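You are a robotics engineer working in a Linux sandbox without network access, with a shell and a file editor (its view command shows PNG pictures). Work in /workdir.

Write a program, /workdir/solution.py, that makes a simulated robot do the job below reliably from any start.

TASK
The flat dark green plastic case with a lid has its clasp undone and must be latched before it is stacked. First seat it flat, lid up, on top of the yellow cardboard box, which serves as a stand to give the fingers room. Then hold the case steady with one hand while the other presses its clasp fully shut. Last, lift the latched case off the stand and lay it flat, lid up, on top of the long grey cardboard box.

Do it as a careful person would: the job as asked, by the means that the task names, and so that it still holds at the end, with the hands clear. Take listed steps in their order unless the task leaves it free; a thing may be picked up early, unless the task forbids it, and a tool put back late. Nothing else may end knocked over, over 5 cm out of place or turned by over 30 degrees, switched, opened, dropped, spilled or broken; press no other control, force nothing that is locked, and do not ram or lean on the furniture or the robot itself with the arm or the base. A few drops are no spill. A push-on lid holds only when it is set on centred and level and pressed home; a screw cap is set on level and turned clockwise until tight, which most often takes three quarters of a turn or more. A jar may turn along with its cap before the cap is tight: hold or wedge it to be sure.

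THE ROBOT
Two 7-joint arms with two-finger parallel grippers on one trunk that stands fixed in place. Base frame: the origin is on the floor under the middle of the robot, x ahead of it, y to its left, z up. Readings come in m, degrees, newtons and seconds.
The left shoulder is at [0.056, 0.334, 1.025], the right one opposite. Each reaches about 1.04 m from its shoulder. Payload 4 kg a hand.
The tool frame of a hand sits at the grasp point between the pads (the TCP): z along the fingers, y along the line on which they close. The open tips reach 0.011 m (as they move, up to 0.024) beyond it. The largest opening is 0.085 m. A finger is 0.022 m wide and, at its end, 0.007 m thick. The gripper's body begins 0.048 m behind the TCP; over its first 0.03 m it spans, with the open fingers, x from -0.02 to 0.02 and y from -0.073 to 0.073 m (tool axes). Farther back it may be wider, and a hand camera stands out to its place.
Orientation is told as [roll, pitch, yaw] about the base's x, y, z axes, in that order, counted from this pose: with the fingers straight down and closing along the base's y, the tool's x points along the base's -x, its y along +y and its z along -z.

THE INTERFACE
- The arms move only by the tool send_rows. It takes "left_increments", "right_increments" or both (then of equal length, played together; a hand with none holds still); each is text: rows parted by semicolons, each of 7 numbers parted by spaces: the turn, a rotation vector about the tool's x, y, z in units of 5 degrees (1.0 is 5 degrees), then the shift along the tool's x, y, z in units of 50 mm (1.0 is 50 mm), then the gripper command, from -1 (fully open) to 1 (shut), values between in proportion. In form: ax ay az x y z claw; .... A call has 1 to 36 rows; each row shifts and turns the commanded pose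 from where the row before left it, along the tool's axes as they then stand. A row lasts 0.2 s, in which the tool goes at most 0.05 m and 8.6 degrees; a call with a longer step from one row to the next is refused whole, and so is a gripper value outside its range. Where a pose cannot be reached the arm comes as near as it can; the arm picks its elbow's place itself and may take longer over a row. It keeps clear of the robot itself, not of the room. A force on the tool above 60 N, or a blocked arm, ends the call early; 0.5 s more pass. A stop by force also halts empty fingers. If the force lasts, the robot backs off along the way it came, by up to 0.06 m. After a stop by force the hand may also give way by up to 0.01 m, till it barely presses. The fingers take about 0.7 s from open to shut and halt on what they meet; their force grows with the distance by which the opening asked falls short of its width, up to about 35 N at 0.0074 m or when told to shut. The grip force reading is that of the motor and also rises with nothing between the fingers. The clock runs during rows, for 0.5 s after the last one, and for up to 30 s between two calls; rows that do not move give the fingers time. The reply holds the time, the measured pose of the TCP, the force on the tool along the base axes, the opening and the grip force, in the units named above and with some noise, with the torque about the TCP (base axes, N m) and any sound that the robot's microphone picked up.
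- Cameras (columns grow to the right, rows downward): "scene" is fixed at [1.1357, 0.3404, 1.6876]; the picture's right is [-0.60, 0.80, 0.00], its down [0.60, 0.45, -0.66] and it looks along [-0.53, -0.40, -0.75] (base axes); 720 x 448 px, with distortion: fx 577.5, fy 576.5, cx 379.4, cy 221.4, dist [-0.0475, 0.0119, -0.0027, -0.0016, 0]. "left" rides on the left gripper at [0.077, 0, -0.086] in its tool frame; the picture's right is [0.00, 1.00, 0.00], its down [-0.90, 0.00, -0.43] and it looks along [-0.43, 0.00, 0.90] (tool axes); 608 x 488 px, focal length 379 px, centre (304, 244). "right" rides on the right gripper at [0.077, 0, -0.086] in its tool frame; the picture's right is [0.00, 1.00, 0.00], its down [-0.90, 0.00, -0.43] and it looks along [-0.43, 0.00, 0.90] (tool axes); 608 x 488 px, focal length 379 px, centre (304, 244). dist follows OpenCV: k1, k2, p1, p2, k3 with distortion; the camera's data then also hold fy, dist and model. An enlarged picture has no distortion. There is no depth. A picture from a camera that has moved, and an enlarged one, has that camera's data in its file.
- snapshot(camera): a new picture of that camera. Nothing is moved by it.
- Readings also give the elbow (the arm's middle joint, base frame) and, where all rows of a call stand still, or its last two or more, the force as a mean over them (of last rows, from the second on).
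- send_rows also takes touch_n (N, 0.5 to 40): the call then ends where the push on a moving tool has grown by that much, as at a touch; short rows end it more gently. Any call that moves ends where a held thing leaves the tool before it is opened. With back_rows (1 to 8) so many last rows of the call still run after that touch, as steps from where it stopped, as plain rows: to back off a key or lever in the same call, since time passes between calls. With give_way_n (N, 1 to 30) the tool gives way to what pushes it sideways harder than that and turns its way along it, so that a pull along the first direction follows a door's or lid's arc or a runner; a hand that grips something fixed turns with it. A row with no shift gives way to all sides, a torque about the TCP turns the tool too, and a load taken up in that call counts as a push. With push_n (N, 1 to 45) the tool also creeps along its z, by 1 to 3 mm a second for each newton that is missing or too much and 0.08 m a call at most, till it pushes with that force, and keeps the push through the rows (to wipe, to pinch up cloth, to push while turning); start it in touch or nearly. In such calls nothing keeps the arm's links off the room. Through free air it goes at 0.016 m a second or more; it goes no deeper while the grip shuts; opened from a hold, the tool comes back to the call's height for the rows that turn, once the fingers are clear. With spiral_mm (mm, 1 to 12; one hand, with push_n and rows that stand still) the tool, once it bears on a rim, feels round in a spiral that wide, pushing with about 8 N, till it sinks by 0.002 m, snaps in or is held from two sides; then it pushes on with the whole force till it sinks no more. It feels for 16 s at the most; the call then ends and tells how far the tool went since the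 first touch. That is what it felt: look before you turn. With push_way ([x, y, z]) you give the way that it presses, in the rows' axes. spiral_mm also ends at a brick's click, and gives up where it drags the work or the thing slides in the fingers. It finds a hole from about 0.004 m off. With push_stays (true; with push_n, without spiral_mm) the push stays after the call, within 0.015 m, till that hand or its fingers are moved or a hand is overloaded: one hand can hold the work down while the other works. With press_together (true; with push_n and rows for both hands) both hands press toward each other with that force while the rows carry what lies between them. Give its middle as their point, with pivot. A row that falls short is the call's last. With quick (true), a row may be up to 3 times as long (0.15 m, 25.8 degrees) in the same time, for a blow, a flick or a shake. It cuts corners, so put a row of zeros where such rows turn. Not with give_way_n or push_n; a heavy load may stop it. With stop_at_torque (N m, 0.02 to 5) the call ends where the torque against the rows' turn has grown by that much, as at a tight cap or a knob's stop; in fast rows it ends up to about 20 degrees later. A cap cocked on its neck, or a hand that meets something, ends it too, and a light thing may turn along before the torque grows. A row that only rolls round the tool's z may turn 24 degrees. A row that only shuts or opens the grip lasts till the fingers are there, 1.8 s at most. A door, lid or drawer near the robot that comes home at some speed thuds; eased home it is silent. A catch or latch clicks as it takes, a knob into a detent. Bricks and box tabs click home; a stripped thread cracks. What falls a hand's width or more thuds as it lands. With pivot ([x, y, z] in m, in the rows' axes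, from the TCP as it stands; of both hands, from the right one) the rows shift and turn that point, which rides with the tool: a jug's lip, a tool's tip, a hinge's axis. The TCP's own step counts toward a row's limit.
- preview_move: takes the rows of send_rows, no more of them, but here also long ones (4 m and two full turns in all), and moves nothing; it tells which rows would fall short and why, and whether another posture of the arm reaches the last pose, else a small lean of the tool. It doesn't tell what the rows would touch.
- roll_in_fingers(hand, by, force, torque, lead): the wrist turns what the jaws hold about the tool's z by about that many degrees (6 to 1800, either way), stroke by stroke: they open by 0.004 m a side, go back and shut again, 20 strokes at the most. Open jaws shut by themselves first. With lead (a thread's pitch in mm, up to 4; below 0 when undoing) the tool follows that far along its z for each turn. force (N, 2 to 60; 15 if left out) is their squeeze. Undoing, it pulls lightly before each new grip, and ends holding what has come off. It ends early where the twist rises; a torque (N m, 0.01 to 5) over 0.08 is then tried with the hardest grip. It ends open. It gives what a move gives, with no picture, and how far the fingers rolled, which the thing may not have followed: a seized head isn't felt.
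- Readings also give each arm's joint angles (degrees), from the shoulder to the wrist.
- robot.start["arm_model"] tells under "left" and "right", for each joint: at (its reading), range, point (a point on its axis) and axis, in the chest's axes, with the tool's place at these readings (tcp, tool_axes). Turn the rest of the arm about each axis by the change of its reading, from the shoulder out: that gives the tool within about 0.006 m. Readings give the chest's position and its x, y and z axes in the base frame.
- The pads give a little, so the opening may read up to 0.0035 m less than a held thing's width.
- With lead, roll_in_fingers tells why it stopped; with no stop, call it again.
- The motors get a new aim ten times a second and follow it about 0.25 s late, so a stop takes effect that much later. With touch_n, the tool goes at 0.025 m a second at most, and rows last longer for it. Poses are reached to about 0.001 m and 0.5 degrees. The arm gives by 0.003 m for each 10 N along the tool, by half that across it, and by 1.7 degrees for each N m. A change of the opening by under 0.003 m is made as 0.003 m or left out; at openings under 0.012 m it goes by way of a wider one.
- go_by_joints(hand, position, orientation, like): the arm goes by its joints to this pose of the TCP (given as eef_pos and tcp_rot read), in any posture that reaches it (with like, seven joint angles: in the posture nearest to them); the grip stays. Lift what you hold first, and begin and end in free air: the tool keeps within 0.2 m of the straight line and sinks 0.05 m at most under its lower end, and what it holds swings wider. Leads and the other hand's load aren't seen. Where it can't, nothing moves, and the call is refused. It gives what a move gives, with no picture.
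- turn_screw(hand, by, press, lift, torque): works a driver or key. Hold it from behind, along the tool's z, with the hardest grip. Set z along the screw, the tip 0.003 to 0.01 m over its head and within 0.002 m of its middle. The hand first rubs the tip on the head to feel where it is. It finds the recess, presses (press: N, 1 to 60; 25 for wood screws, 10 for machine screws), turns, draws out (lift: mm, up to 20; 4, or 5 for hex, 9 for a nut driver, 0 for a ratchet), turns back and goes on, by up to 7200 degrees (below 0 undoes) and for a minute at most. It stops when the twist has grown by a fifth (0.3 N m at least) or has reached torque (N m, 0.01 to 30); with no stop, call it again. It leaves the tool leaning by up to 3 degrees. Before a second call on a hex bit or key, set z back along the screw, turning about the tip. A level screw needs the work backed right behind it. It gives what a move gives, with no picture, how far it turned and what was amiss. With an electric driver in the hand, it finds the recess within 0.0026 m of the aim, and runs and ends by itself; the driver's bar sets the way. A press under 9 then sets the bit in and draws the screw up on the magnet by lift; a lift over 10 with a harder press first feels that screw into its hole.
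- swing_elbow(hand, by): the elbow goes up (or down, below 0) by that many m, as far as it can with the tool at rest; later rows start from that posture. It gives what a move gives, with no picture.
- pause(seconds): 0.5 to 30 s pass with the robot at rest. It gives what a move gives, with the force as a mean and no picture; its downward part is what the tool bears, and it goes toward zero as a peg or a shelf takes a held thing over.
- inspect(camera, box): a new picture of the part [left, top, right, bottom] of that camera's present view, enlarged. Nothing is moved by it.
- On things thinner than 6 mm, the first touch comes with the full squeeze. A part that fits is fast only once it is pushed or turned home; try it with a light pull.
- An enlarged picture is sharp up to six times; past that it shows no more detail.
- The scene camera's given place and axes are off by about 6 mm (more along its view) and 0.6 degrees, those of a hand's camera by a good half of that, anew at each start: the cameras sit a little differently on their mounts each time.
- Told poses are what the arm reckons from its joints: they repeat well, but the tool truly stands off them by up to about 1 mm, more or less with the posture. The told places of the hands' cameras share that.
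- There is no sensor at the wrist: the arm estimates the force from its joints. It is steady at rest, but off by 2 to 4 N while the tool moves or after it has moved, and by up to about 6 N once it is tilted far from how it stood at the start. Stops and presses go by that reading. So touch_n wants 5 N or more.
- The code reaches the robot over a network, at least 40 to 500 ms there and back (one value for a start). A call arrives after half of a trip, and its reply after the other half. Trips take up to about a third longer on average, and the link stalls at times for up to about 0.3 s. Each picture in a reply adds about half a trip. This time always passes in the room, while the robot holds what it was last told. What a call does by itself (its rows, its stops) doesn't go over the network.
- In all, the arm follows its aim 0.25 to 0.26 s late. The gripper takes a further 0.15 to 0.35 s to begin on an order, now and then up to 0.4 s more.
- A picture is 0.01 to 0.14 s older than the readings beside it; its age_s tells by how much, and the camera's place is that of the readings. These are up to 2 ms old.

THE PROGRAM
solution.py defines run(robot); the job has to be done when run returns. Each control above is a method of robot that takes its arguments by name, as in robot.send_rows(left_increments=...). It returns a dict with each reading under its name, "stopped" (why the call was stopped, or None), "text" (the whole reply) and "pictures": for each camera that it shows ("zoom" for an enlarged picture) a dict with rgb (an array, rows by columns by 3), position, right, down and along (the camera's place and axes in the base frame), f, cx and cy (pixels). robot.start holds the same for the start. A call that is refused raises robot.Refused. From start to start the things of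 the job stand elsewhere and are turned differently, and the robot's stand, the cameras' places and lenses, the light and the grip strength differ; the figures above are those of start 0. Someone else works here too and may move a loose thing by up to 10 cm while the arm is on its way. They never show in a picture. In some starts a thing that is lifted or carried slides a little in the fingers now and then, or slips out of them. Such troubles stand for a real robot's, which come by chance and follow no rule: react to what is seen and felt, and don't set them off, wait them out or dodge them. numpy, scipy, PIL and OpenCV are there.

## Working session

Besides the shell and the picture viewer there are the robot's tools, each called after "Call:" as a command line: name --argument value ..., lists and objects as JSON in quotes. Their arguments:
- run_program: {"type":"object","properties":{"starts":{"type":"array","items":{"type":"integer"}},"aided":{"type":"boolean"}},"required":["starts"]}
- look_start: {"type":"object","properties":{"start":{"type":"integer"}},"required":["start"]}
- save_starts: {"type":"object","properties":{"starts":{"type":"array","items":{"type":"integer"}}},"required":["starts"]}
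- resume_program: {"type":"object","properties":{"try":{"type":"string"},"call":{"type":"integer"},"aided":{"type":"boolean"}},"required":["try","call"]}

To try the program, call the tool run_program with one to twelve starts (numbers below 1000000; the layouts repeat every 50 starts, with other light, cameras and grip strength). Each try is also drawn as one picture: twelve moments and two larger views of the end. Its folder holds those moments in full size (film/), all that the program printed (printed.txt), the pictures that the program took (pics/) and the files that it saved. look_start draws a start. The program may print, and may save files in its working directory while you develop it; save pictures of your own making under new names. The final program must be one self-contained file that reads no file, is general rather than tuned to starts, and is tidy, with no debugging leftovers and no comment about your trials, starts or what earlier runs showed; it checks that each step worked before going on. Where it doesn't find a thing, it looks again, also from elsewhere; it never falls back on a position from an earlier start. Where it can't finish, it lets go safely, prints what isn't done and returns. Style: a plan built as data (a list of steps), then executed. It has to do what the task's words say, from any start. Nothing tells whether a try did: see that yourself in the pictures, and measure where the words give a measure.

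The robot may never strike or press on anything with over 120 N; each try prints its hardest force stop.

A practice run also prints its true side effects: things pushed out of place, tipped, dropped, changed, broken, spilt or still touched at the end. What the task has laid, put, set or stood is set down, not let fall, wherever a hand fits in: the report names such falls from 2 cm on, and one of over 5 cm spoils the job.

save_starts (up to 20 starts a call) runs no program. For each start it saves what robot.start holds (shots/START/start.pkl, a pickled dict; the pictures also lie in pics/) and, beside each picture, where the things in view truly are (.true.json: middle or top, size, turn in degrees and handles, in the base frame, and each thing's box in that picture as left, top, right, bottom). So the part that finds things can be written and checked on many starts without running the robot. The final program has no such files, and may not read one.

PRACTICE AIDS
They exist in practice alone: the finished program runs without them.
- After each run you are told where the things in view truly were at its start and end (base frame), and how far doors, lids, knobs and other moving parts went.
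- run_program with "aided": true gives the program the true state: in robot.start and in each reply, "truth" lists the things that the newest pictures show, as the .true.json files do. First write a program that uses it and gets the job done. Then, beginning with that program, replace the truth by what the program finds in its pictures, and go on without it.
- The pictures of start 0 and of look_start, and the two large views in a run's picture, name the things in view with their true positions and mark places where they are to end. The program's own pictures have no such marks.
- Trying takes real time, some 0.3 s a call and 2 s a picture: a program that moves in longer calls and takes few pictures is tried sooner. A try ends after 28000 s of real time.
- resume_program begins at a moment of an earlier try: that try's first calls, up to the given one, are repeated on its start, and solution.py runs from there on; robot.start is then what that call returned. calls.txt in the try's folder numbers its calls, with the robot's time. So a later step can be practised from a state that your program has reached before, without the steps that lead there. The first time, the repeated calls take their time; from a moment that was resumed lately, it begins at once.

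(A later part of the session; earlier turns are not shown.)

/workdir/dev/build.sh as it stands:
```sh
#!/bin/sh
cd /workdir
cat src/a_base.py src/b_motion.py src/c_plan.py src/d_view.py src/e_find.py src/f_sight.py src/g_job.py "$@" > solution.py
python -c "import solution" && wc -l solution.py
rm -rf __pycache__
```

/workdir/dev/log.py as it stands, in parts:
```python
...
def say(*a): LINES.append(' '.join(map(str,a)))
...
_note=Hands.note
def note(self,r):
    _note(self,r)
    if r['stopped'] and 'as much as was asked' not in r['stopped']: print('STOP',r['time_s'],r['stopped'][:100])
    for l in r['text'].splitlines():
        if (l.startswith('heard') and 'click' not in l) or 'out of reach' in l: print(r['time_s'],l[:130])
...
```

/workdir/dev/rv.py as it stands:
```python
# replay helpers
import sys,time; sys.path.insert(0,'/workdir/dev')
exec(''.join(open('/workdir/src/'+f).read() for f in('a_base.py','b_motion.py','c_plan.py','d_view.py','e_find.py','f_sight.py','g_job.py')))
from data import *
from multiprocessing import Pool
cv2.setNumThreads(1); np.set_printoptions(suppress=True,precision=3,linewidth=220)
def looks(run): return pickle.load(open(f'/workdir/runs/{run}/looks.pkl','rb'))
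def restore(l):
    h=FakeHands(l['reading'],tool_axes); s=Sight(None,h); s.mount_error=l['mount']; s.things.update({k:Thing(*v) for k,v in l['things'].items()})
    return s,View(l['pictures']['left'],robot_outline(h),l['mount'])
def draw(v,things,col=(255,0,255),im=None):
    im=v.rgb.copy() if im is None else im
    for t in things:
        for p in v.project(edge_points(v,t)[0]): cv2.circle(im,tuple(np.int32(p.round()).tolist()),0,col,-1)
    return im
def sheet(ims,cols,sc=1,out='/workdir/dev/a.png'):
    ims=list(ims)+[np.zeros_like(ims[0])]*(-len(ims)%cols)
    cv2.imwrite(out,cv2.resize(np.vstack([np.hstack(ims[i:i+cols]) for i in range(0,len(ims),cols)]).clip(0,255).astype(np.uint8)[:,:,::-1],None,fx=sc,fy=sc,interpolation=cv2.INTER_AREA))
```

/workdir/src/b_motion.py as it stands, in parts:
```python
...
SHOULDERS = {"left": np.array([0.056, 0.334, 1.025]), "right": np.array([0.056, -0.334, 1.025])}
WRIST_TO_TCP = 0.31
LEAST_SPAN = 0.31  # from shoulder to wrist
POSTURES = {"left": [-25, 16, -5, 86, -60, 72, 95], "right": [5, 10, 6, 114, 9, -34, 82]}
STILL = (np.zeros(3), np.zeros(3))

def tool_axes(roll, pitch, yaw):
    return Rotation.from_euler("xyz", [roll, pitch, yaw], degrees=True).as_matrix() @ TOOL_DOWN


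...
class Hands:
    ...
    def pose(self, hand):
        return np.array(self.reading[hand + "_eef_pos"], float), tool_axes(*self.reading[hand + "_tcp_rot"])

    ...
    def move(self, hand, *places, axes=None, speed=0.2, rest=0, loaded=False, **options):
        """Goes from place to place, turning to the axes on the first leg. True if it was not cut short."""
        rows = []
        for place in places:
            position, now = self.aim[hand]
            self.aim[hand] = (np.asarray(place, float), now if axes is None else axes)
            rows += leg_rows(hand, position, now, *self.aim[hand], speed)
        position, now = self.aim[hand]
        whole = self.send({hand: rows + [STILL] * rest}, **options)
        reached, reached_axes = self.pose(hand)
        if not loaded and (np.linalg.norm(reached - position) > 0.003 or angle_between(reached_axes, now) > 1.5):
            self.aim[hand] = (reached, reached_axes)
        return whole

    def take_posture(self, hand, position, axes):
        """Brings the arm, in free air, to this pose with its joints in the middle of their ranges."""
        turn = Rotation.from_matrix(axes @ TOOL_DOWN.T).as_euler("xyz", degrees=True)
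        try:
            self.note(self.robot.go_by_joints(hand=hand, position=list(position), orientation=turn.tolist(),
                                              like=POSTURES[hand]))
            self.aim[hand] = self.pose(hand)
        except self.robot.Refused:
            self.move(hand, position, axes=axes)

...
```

View /workdir/dev/a.png

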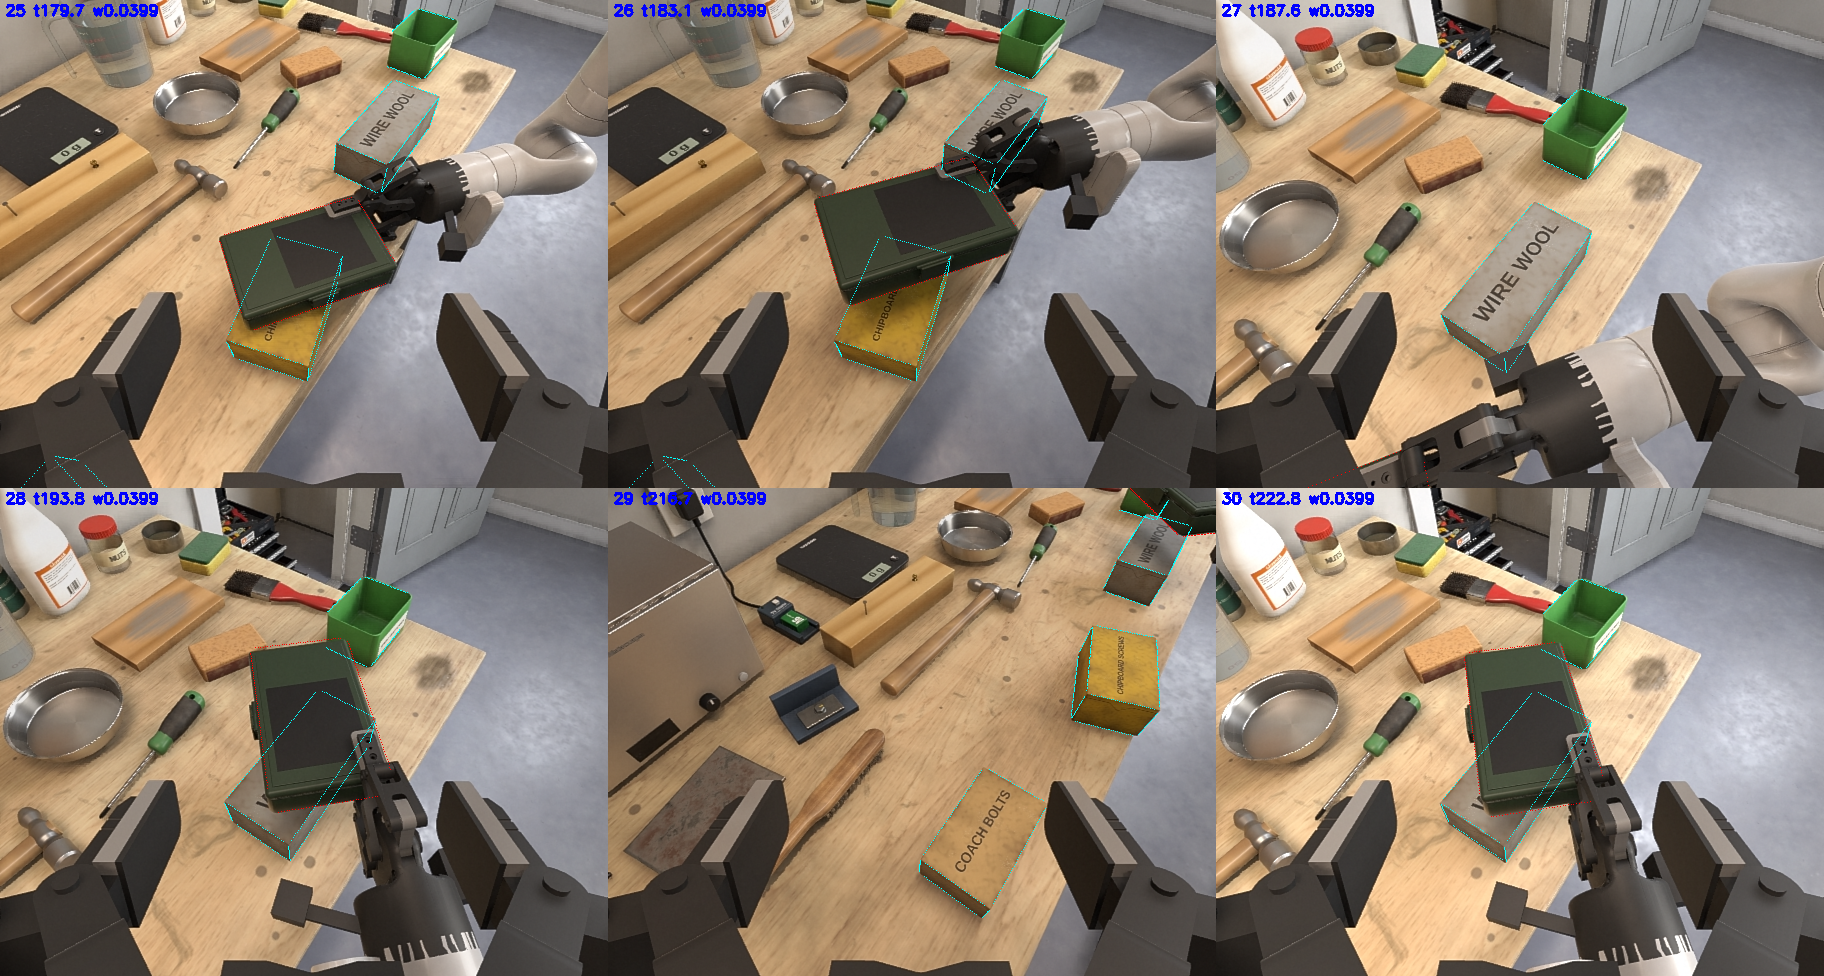

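View /workdir/runs/019_start112/film.png

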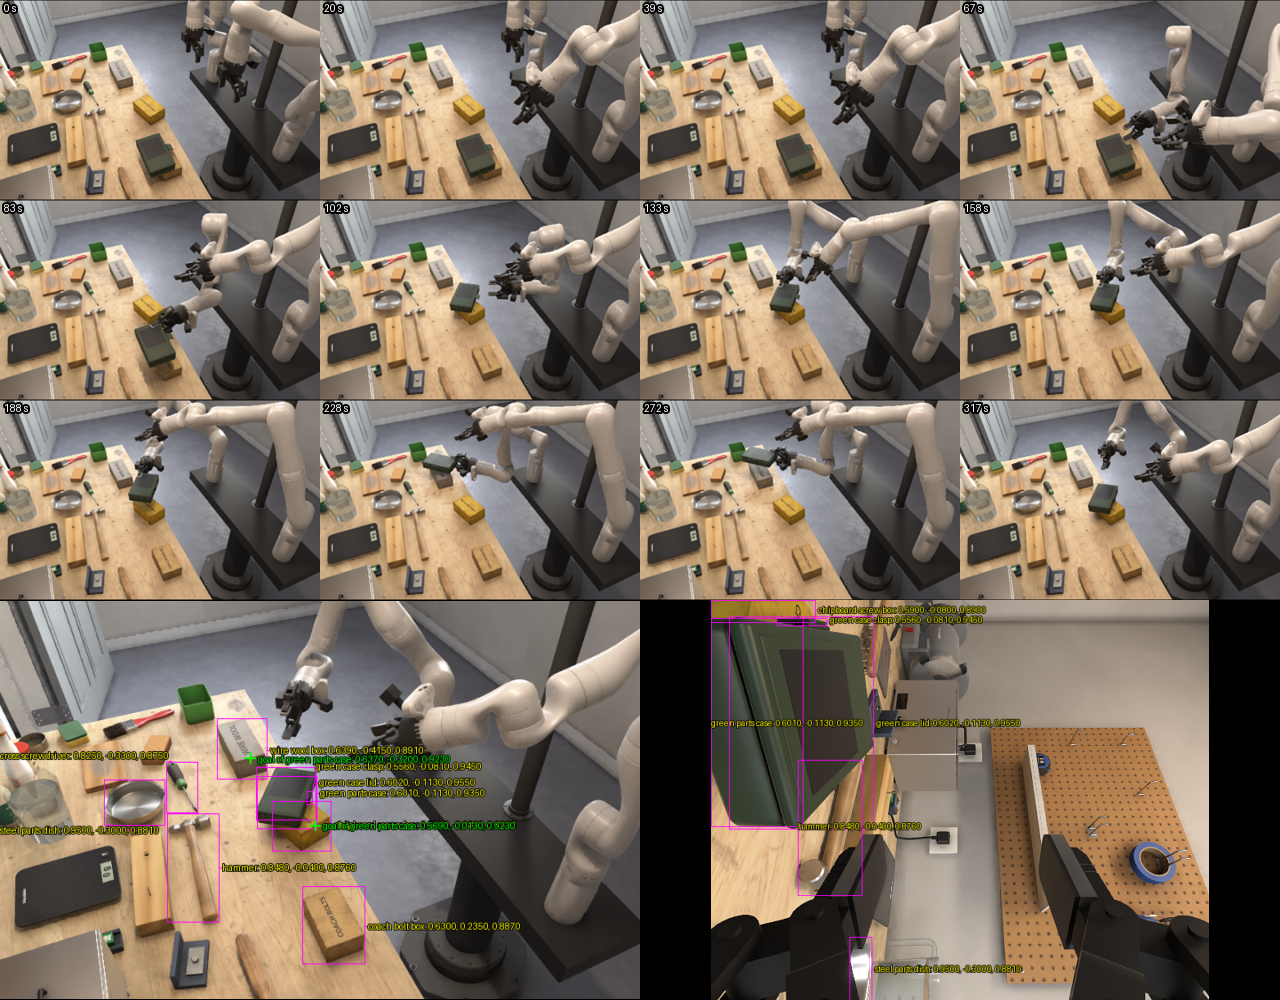

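```bash
cd /workdir && ls runs/019_start112; grep -n "" runs/019_start112/calls.txt | sed -n 84,104p | cut -c1-330
```

```text
calls.txt
film
film.png
log.txt
looks.pkl
pics
printed.txt
solution.py
84:84 193.8 s send_rows
85:85 194.3 s snapshot
86:86 196.8 s send_rows
87:87 199.9 s send_rows
88:88 202.7 s send_rows
89:89 208.0 s send_rows
90:90 214.6 s go_by_joints
91:91 216.7 s send_rows
92:92 217.2 s snapshot
93:93 222.8 s send_rows
94:94 223.3 s snapshot
95:95 225.1 s send_rows
96:96 225.6 s snapshot
97:97 228.1 s send_rows
98:98 231.3 s send_rows
99:99 234.3 s send_rows
100:100 236.2 s send_rows
101:101 241.2 s go_by_joints
102:102 243.4 s send_rows
103:103 243.9 s snapshot
104:104 248.8 s send_rows
```

```bash
cd /workdir && python - <<'E'
s=open('dev/log.py').read()
s=s.replace("    _note(self,r)\n","    _note(self,r)\n    say('R',r['time_s'],r['right_eef_pos'],r['right_tcp_rot'],r['right_grip_width'],r['right_contact_force'],r['right_torque'],r['right_joint angles'],'L',r['left_eef_pos'],r['left_contact_force'],r['stopped'])\n")
open('dev/log.py','w').write(s)
E
dev/build.sh dev/log.py
```

```text
1174 solution.py
```

Call:
run_program --starts '[112]'

```text
start 112: the program ran to its end; ended at 311 s after 136 calls; force stops 0; side effects: none; picture: runs/020_start112/film.png
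truly, at the start (base frame, m): green parts case middle [0.669, 0.215, 0.93], turned -90.0 degrees; chipboard screw box middle [0.59, -0.08, 0.89], turned -73.0 degrees; green case clasp middle [0.605, 0.215, 0.949], turned to 70.0 degrees (shut 0.0, open 80.0); wire wool box middle [0.639, -0.415, 0.891], turned -89.0 degrees; green case lid middle [0.67, 0.215, 0.95], turned to -0.0 degrees (shut 0.0, open 170.0); coach bolt box middle [0.63, 0.235, 0.887], turned -90.0 degrees
truly, at the end (base frame, m): green parts case middle [0.6, -0.114, 0.935], turned -125.0 degrees; chipboard screw box middle [0.59, -0.08, 0.89], turned -72.0 degrees; green case clasp middle [0.556, -0.082, 0.945], turned to -0.0 degrees (shut 0.0, open 80.0); wire wool box middle [0.639, -0.415, 0.891], turned -89.0 degrees; green case lid middle [0.602, -0.115, 0.955], turned to -0.0 degrees (shut 0.0, open 170.0); cross screwdriver middle [0.825, -0.33, 0.875], turned 98.0 degrees; hammer middle [0.848, -0.04, 0.876], turned -93.0 degrees; coach bolt box middle [0.63, 0.235, 0.887], turned -90.0 degrees; steel parts dish middle [0.95, -0.3, 0.881], turned -90.0 degrees
truly, parts that move: green case clasp turns from 0 (shut) to 80 (open) degrees: 70 at the start, -0 to 70 on the way, -0 at the end; green case lid turns from 0 (shut) to 170 (open) degrees: -0 at the start, -0 to -0 on the way, -0 at the end; bracket bolt turns from 0 (shut) to 200 (open) degrees: 0 at the start, 0 to 0 on the way, 0 at the end; left workbench drawer slides from 0 (shut) to 544 (open) mm: 0 at the start, 0 to 0 on the way, 0 at the end; ultrasonic bath power button slides from 0 (shut) to 2 (open) mm: -0 at the start, -0 to -0 on the way, -0 at the end; ultrasonic bath timer knob turns from 0 (shut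) to 270 (open) degrees: 0 at the start, 0 to 0 on the way, 0 at the end; started nail slides from 0 (shut) to 24 (open) mm: 0 at the start, 0 to 0 on the way, 0 at the end; started screw turns from 0 (shut) to 1656 (open) degrees: 0 at the start, 0 to 0 on the way, 0 at the end
Trying to lay the case on the grey box: the case did not come to rest on the grey box.
lost 210.8 29 case 0.985
Trying to lay the case on the grey box: the case did not come to rest on the grey box.
lost 235.7 32 case 0.985
251.4 right hand out of reach, approached as far as the arm can: row 2 (row 2: the arm would meet the other arm; short by 0.003 m and 0.
Trying to lay the case on the grey box: the case did not come to rest on the grey box.
lost 260.6 35 case 0.985
Trying to lay the case on the grey box: the case did not come to rest on the grey box.
lost 285.4 38 case 0.986
Not done: lay the case on the grey box.
mount n13 [-1.5  4.4 -2.4]; g[-32 -72  15] c0.9; rest0.6; g[ 36 -63  90] c0.0; g[ 36 -63  90] c0.0; press True 14N; tab0.0; g[ 36 -63  90] c0.2; rest0.4; rest0.4; rest0.4; rest0.4; rest0.6
42 views cpu 24 {}
```

```bash
cd /workdir && sed -n '/view 24/,/view 35/p' runs/020_start112/log.txt | grep -E '^(R|view)' | cut -c1-300
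```

```text
view 24 171.0
R 173.5 [0.5596, -0.2371, 0.9419] [89.5, 0.0, -34.5] 0.064 [1.0, 1.3, 2.4] [-0.51, -0.04, 0.05] [-18.4, 56.6, 11.3, 121.7, 79.7, -98.4, 86.1] L [0.4949, 0.0306, 1.1943] [1.8, -1.3, -0.3] None
R 176.9 [0.5937, -0.1876, 0.9416] [89.5, 0.0, -34.5] 0.064 [3.4, 0.8, 3.2] [-0.47, -0.05, 0.37] [-12.5, 56.5, 7.0, 119.2, 71.4, -93.6, 83.8] L [0.4949, 0.0306, 1.1944] [1.8, -1.3, -0.4] None
R 178.0 [0.5936, -0.188, 0.9396] [89.5, 0.0, -34.6] 0.0644 [1.6, 1.2, 3.0] [-0.39, -0.01, 0.2] [-12.5, 56.8, 7.0, 119.1, 71.4, -93.7, 84.1] L [0.4949, 0.0306, 1.1943] [1.8, -1.4, -0.2] None
R 179.8 [0.5936, -0.1881, 0.94] [89.6, 0.0, -34.6] 0.0399 [2.1, 1.5, 5.2] [-0.43, 0.1, 0.18] [-12.6, 56.8, 7.0, 119.1, 71.4, -93.8, 84.1] L [0.4948, 0.0306, 1.1944] [1.7, -1.5, -0.2] None
view 25 179.8
R 183.2 [0.5937, -0.1878, 1.0049] [89.4, -0.1, -34.6] 0.0399 [2.6, 1.9, 1.1] [-0.58, -0.05, 0.0] [-12.0, 46.5, 7.8, 120.8, 72.1, -90.8, 76.1] L [0.4949, 0.0306, 1.1943] [1.7, -1.4, -0.2] None
view 26 183.2
R 187.2 [0.5938, -0.1879, 1.0045] [89.4, -0.1, -34.6] 0.0399 [1.9, 2.2, 1.5] [-0.58, -0.09, -0.08] [-12.0, 46.6, 7.8, 120.8, 72.1, -90.9, 76.1] L [0.5358, -0.2691, 1.194] [0.2, -0.7, -0.4] None
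view 27 187.2
R 193.2 [0.5618, -0.3958, 1.005] [89.9, -0.4, -134.7] 0.0403 [-0.3, -1.0, 1.5] [0.54, 0.58, 0.07] [19.6, 46.5, -11.6, 130.5, -71.7, -96.8, 96.3] L [0.5357, -0.2693, 1.1941] [-0.1, -0.8, -0.1] None
view 28 193.2
R 196.2 [0.5619, -0.3963, 0.9639] [89.9, -0.4, -134.6] 0.0399 [-0.4, 0.0, 1.0] [0.58, 0.43, 0.17] [19.8, 53.9, -10.9, 129.8, -71.2, -99.3, 90.2] L [0.5358, -0.2692, 1.1941] [-0.1, -0.8, -0.2] None
R 199.4 [0.5621, -0.3971, 0.9615] [89.9, -0.4, -134.6] 0.0399 [-0.4, -0.3, 1.9] [0.62, 0.57, 0.23] [21.2, 54.0, -9.0, 129.8, -71.4, -97.9, 89.4] L [0.5358, -0.2693, 1.1941] [0.0, -0.8, -0.2] None
R 202.3 [0.5621, -0.397, 0.9615] [89.9, -0.4, -134.6] 0.0399 [-0.5, -0.2, 1.9] [0.62, 0.58, 0.22] [21.2, 54.0, -9.0, 129.8, -71.4, -97.9, 89.4] L [0.5358, -0.2693, 1.1941] [0.0, -0.8, -0.2] None
R 203.6 [0.5621, -0.397, 0.9615] [89.9, -0.4, -134.6] 0.0399 [-0.3, 0.0, 1.7] [0.59, 0.55, 0.18] [21.2, 54.0, -9.0, 129.8, -71.4, -97.9, 89.4] L [0.5358, -0.2693, 1.1941] [-0.1, -0.8, -0.2] None
R 208.6 [0.5621, -0.397, 0.9615] [89.9, -0.4, -134.6] 0.0399 [-1.4, -0.8, 1.6] [0.62, 0.55, 0.29] [21.2, 54.0, -9.0, 129.8, -71.4, -97.9, 89.4] L [0.6366, 0.358, 1.1926] [1.0, -0.3, -2.0] None
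R 210.8 [0.562, -0.3961, 1.0054] [89.8, -0.3, -134.6] 0.0399 [-2.6, -1.3, 0.4] [0.5, 0.41, 0.09] [21.3, 46.1, -9.1, 130.7, -71.8, -95.0, 95.7] L [0.6368, 0.3576, 1.1924] [1.0, -0.4, -1.9] None
view 29 210.8
R 216.2 [0.562, -0.3964, 1.0053] [89.9, -0.4, -134.6] 0.0399 [-1.4, -1.1, 0.7] [0.49, 0.5, 0.03] [21.3, 46.2, -9.1, 130.8, -71.8, -95.0, 95.6] L [0.5351, -0.2679, 1.1944] [0.4, -2.2, -0.5] None
view 30 216.2
R 218.3 [0.561, -0.3975, 1.005] [90.2, -0.3, -135.2] 0.0399 [-1.9, -0.7, 1.4] [0.57, 0.45, 0.11] [21.5, 46.5, -9.0, 130.5, -72.4, -95.4, 95.5] L [0.5351, -0.2671, 1.1941] [0.8, -2.9, -1.2] None
view 31 218.3
R 221.2 [0.5609, -0.3971, 0.9637] [90.2, -0.3, -135.1] 0.0399 [-0.6, -1.5, 1.8] [0.59, 0.49, 0.18] [21.7, 53.9, -8.6, 129.6, -72.1, -97.7, 89.5] L [0.535, -0.2671, 1.1942] [0.8, -2.8, -1.2] None
R 224.4 [0.5607, -0.3976, 0.9618] [90.1, -0.3, -135.1] 0.0399 [-0.6, -1.1, 2.1] [0.74, 0.53, 0.21] [21.7, 54.2, -8.5, 129.5, -72.1, -97.8, 89.2] L [0.535, -0.2671, 1.1942] [0.7, -2.9, -1.1] None
R 227.4 [0.5607, -0.3976, 0.9618] [90.1, -0.3, -135.1] 0.0399 [-0.8, -1.0, 1.9] [0.71, 0.5, 0.22] [21.7, 54.2, -8.5, 129.5, -72.1, -97.8, 89.2] L [0.535, -0.2671, 1.1942] [0.6, -2.8, -1.1] None
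R 228.6 [0.5607, -0.3976, 0.9618] [90.1, -0.3, -135.1] 0.0399 [-0.7, -0.9, 1.9] [0.73, 0.51, 0.2] [21.7, 54.2, -8.5, 129.5, -72.1, -97.8, 89.2] L [0.5352, -0.2671, 1.1955] [0.5, -2.8, -1.1] None
R 233.5 [0.5607, -0.3976, 0.9618] [90.1, -0.3, -135.1] 0.0399 [-0.4, -0.4, 2.0] [0.69, 0.56, 0.11] [21.7, 54.2, -8.5, 129.5, -72.1, -97.7, 89.2] L [0.6363, 0.358, 1.1931] [-0.1, 0.1, 0.1] None
R 235.7 [0.5609, -0.3975, 1.0049] [90.1, -0.3, -135.1] 0.0399 [-2.1, -0.6, 1.3] [0.58, 0.42, 0.11] [20.9, 46.6, -9.7, 130.5, -72.3, -95.8, 95.6] L [0.6364, 0.3578, 1.1928] [-0.2, 0.2, 0.2] None
view 32 235.7
R 241.7 [0.561, -0.3974, 1.0045] [90.1, -0.3, -135.1] 0.0399 [-1.6, -0.9, 1.8] [0.62, 0.4, 0.15] [21.0, 46.6, -9.6, 130.5, -72.3, -95.8, 95.5] L [0.5369, -0.2675, 1.1947] [1.6, -0.4, 1.8] None
view 33 241.7
R 243.9 [0.5604, -0.3983, 1.0052] [89.9, 0.2, -135.1] 0.0399 [-1.3, 0.1, 1.3] [0.56, 0.41, 0.02] [20.8, 46.3, -9.7, 130.7, -72.2, -95.6, 95.2] L [0.5371, -0.267, 1.1944] [1.5, -0.8, 1.6] None
view 34 243.9
R 246.8 [0.561, -0.3985, 0.9639] [90.0, 0.2, -135.1] 0.0399 [-1.2, 0.6, 2.7] [0.84, 0.54, 0.14] [21.0, 53.8, -9.2, 129.7, -71.8, -98.1, 89.2] L [0.5371, -0.2669, 1.1947] [1.5, -0.7, 1.5] None
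R 250.0 [0.5607, -0.3984, 0.9592] [90.0, 0.2, -135.1] 0.0399 [-1.1, 0.3, 1.7] [0.72, 0.48, 0.22] [21.1, 54.6, -9.0, 129.5, -71.8, -98.2, 88.5] L [0.5371, -0.267, 1.1947] [1.5, -0.7, 1.6] None
R 251.4 [0.5607, -0.3985, 0.9592] [90.0, 0.2, -135.1] 0.0399 [-1.2, 0.1, 1.8] [0.71, 0.48, 0.26] [21.1, 54.6, -9.0, 129.5, -71.8, -98.2, 88.5] L [0.5371, -0.267, 1.1947] [1.5, -0.8, 1.5] None
R 253.3 [0.5607, -0.3985, 0.9591] [90.0, 0.2, -135.1] 0.0399 [-1.2, 0.4, 1.6] [0.7, 0.47, 0.23] [21.1, 54.6, -9.0, 129.5, -71.8, -98.2, 88.6] L [0.5372, -0.267, 1.1961] [2.1, -1.7, 2.0] None
R 258.4 [0.5607, -0.3984, 0.9592] [90.0, 0.2, -135.1] 0.0399 [-1.1, -0.4, 1.1] [0.67, 0.49, 0.25] [21.1, 54.6, -9.0, 129.5, -71.8, -98.2, 88.5] L [0.6367, 0.3575, 1.1927] [-0.3, -1.0, -1.1] None
R 260.6 [0.5606, -0.3989, 1.0048] [90.0, 0.2, -135.1] 0.0399 [-1.8, -0.5, 0.6] [0.48, 0.33, -0.11] [21.1, 46.4, -9.1, 130.7, -72.1, -95.3, 94.9] L [0.6368, 0.3572, 1.1924] [-0.3, -1.1, -1.2] None
view 35 260.6
```

```bash
cd /workdir && cat > dev/r3.py <<'E'
exec(open('dev/rv.py').read())
import glob
def chain(r,h):
    p,a=np.array(r[h+'_eef_pos']),tool_axes(*r[h+'_tcp_rot'])
    pts=[SHOULDERS[h],np.array(r[h+'_elbow']),p-WRIST_TO_TCP*a[:,2],p]
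    return np.vstack([np.linspace(a,b,21) for a,b in zip(pts,pts[1:])])
rows=[]
for f in sorted(glob.glob('runs/01[89]*/looks.pkl')):
    run=f.split('/')[1]; best=(9,)
    for i,l in enumerate(looks(run)):
        r=l['reading']; A,B=chain(r,'left'),chain(r,'right'); d=np.linalg.norm(A[:,None]-B[None],axis=-1)[:,:55]
        k=np.unravel_index(d.argmin(),d.shape)
        if i>4 and d.min()<best[0]: best=(round(d.min(),3),i,k,np.array(r['right_elbow']),np.array(r['left_eef_pos']),np.array(r['right_eef_pos']),r['right_tcp_rot'][2]+90)
    print(run,*best)
E
python dev/r3.py
```

```text
018_start112 0.668 5 (np.int64(0), np.int64(0)) [ 0.133 -0.331  1.439] [0.562 0.367 1.194] [ 0.699 -0.3    1.26 ] 5.099999999999994
018_start113 0.199 11 (np.int64(62), np.int64(54)) [ 0.284 -0.055  1.251] [0.623 0.112 1.193] [0.691 0.192 1.006] 14.799999999999997
018_start115 0.192 11 (np.int64(62), np.int64(54)) [ 0.305 -0.059  1.234] [0.65  0.188 1.192] [0.738 0.191 1.005] 15.400000000000006
018_start116 0.205 10 (np.int64(62), np.int64(53)) [ 0.271 -0.072  1.282] [0.522 0.029 1.192] [0.635 0.145 1.005] 14.799999999999997
018_start117 0.194 27 (np.int64(62), np.int64(53)) [ 0.311 -0.123  1.291] [ 0.606 -0.054  1.192] [0.721 0.031 1.004] 14.799999999999997
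018_start118 0.668 5 (np.int64(0), np.int64(0)) [ 0.134 -0.33   1.439] [0.617 0.362 1.193] [ 0.7  -0.3   1.26] 5.200000000000003
018_start119 0.191 12 (np.int64(62), np.int64(54)) [ 0.311 -0.082  1.254] [0.65  0.145 1.191] [0.738 0.143 1.005] 14.900000000000006
018_start120 0.166 19 (np.int64(62), np.int64(54)) [0.212 0.023 1.197] [0.532 0.107 1.07 ] [0.529 0.003 0.94 ] -37.900000000000006
018_start121 0.193 10 (np.int64(62), np.int64(54)) [ 0.301 -0.099  1.281] [0.588 0.094 1.192] [0.69  0.095 1.003] 14.799999999999997
018_start122 0.668 5 (np.int64(0), np.int64(0)) [ 0.134 -0.33   1.439] [0.615 0.362 1.194] [ 0.7  -0.3   1.26] 4.900000000000006
018_start123 0.668 5 (np.int64(0), np.int64(0)) [ 0.133 -0.331  1.439] [0.669 0.36  1.192] [ 0.7  -0.3   1.26] 4.900000000000006
018_start124 0.173 19 (np.int64(62), np.int64(54)) [ 0.307 -0.057  1.229] [ 0.649 -0.004  1.07 ] [ 0.646 -0.103  0.94 ] -30.299999999999997
019_start100 0.201 10 (np.int64(62), np.int64(54)) [ 0.314 -0.084  1.253] [0.69  0.119 1.192] [0.74  0.141 1.005] 15.299999999999997
019_start101 0.156 27 (np.int64(57), np.int64(28)) [ 0.369 -0.337  1.31 ] [ 0.57  -0.326  1.202] [ 0.706 -0.172  1.005] 34.6
019_start102 0.15 29 (np.int64(51), np.int64(20)) [ 0.391 -0.212  1.256] [ 0.607 -0.265  1.192] [ 0.64  -0.374  0.942] -35.0
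019_start112 0.128 37 (np.int64(51), np.int64(24)) [ 0.344 -0.224  1.317] [ 0.534 -0.268  1.194] [ 0.561 -0.398  1.005] -45.30000000000001
019_start118 0.178 29 (np.int64(51), np.int64(20)) [ 0.39  -0.205  1.254] [ 0.623 -0.232  1.195] [ 0.654 -0.345  0.943] -35.099999999999994
019_start122 0.189 10 (np.int64(62), np.int64(52)) [ 0.309 -0.104  1.277] [0.555 0.063 1.192] [0.689 0.141 1.005] 22.700000000000003
019_start123 0.201 10 (np.int64(62), np.int64(53)) [ 0.326 -0.108  1.263] [0.632 0.024 1.194] [0.737 0.142 1.005] 22.400000000000006
019_start125 0.189 27 (np.int64(62), np.int64(53)) [ 0.373 -0.349  1.306] [ 0.586 -0.258  1.193] [ 0.663 -0.14   1.004] 49.9
019_start126 0.189 10 (np.int64(62), np.int64(54)) [ 0.282 -0.095  1.295] [0.541 0.072 1.192] [0.637 0.092 1.006] 15.0
019_start127 0.196 27 (np.int64(62), np.int64(29)) [ 0.366 -0.408  1.303] [ 0.56  -0.322  1.202] [ 0.685 -0.269  1.004] 40.1
019_start128 0.188 27 (np.int64(62), np.int64(54)) [ 0.39  -0.34   1.286] [ 0.649 -0.179  1.193] [ 0.703 -0.086  1.005] 57.1
019_start129 0.164 30 (np.int64(54), np.int64(20)) [ 0.356 -0.134  1.251] [ 0.556 -0.134  1.193] [ 0.589 -0.248  0.943] -34.7
```

```bash
cd /workdir && python - <<'E'
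s=open('src/b_motion.py').read()
s=s.replace('''LEAST_SPAN = 0.31  # from shoulder to wrist
''','''LEAST_SPAN = 0.31  # from shoulder to wrist
ELBOW_ROOM = 0.18  # between the right elbow and the left hand
''')
s=s.replace('''        """Goes from place to place, turning to the axes on the first leg. True if it was not cut short."""
        rows = []
''','''        """Goes from place to place, turning to the axes on the first leg. True if it was not cut short."""
        if hand == "right":
            self.make_room()
        rows = []
''')
s=s.replace('''    def take_posture(self, hand, position, axes):''','''    def make_room(self):
        """Draws the left hand away from the right elbow, which swings ahead as the right hand sinks."""
        position, axes = self.pose("left")
        ways = position - np.linspace(0, WRIST_TO_TCP, 9)[:, None] * axes[:, 2] - self.reading["right_elbow"]
        way = min(ways, key=np.linalg.norm)
        if np.linalg.norm(way) < ELBOW_ROOM:
            level = way * [1, 1, 0] / np.linalg.norm(way[:2])
            self.move("left", position + (ELBOW_ROOM + 0.03 - np.linalg.norm(way)) * level)

    def take_posture(self, hand, position, axes):''')
open('src/b_motion.py','w').write(s)
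E
dev/build.sh dev/log.py
```

```text
1186 solution.py
```

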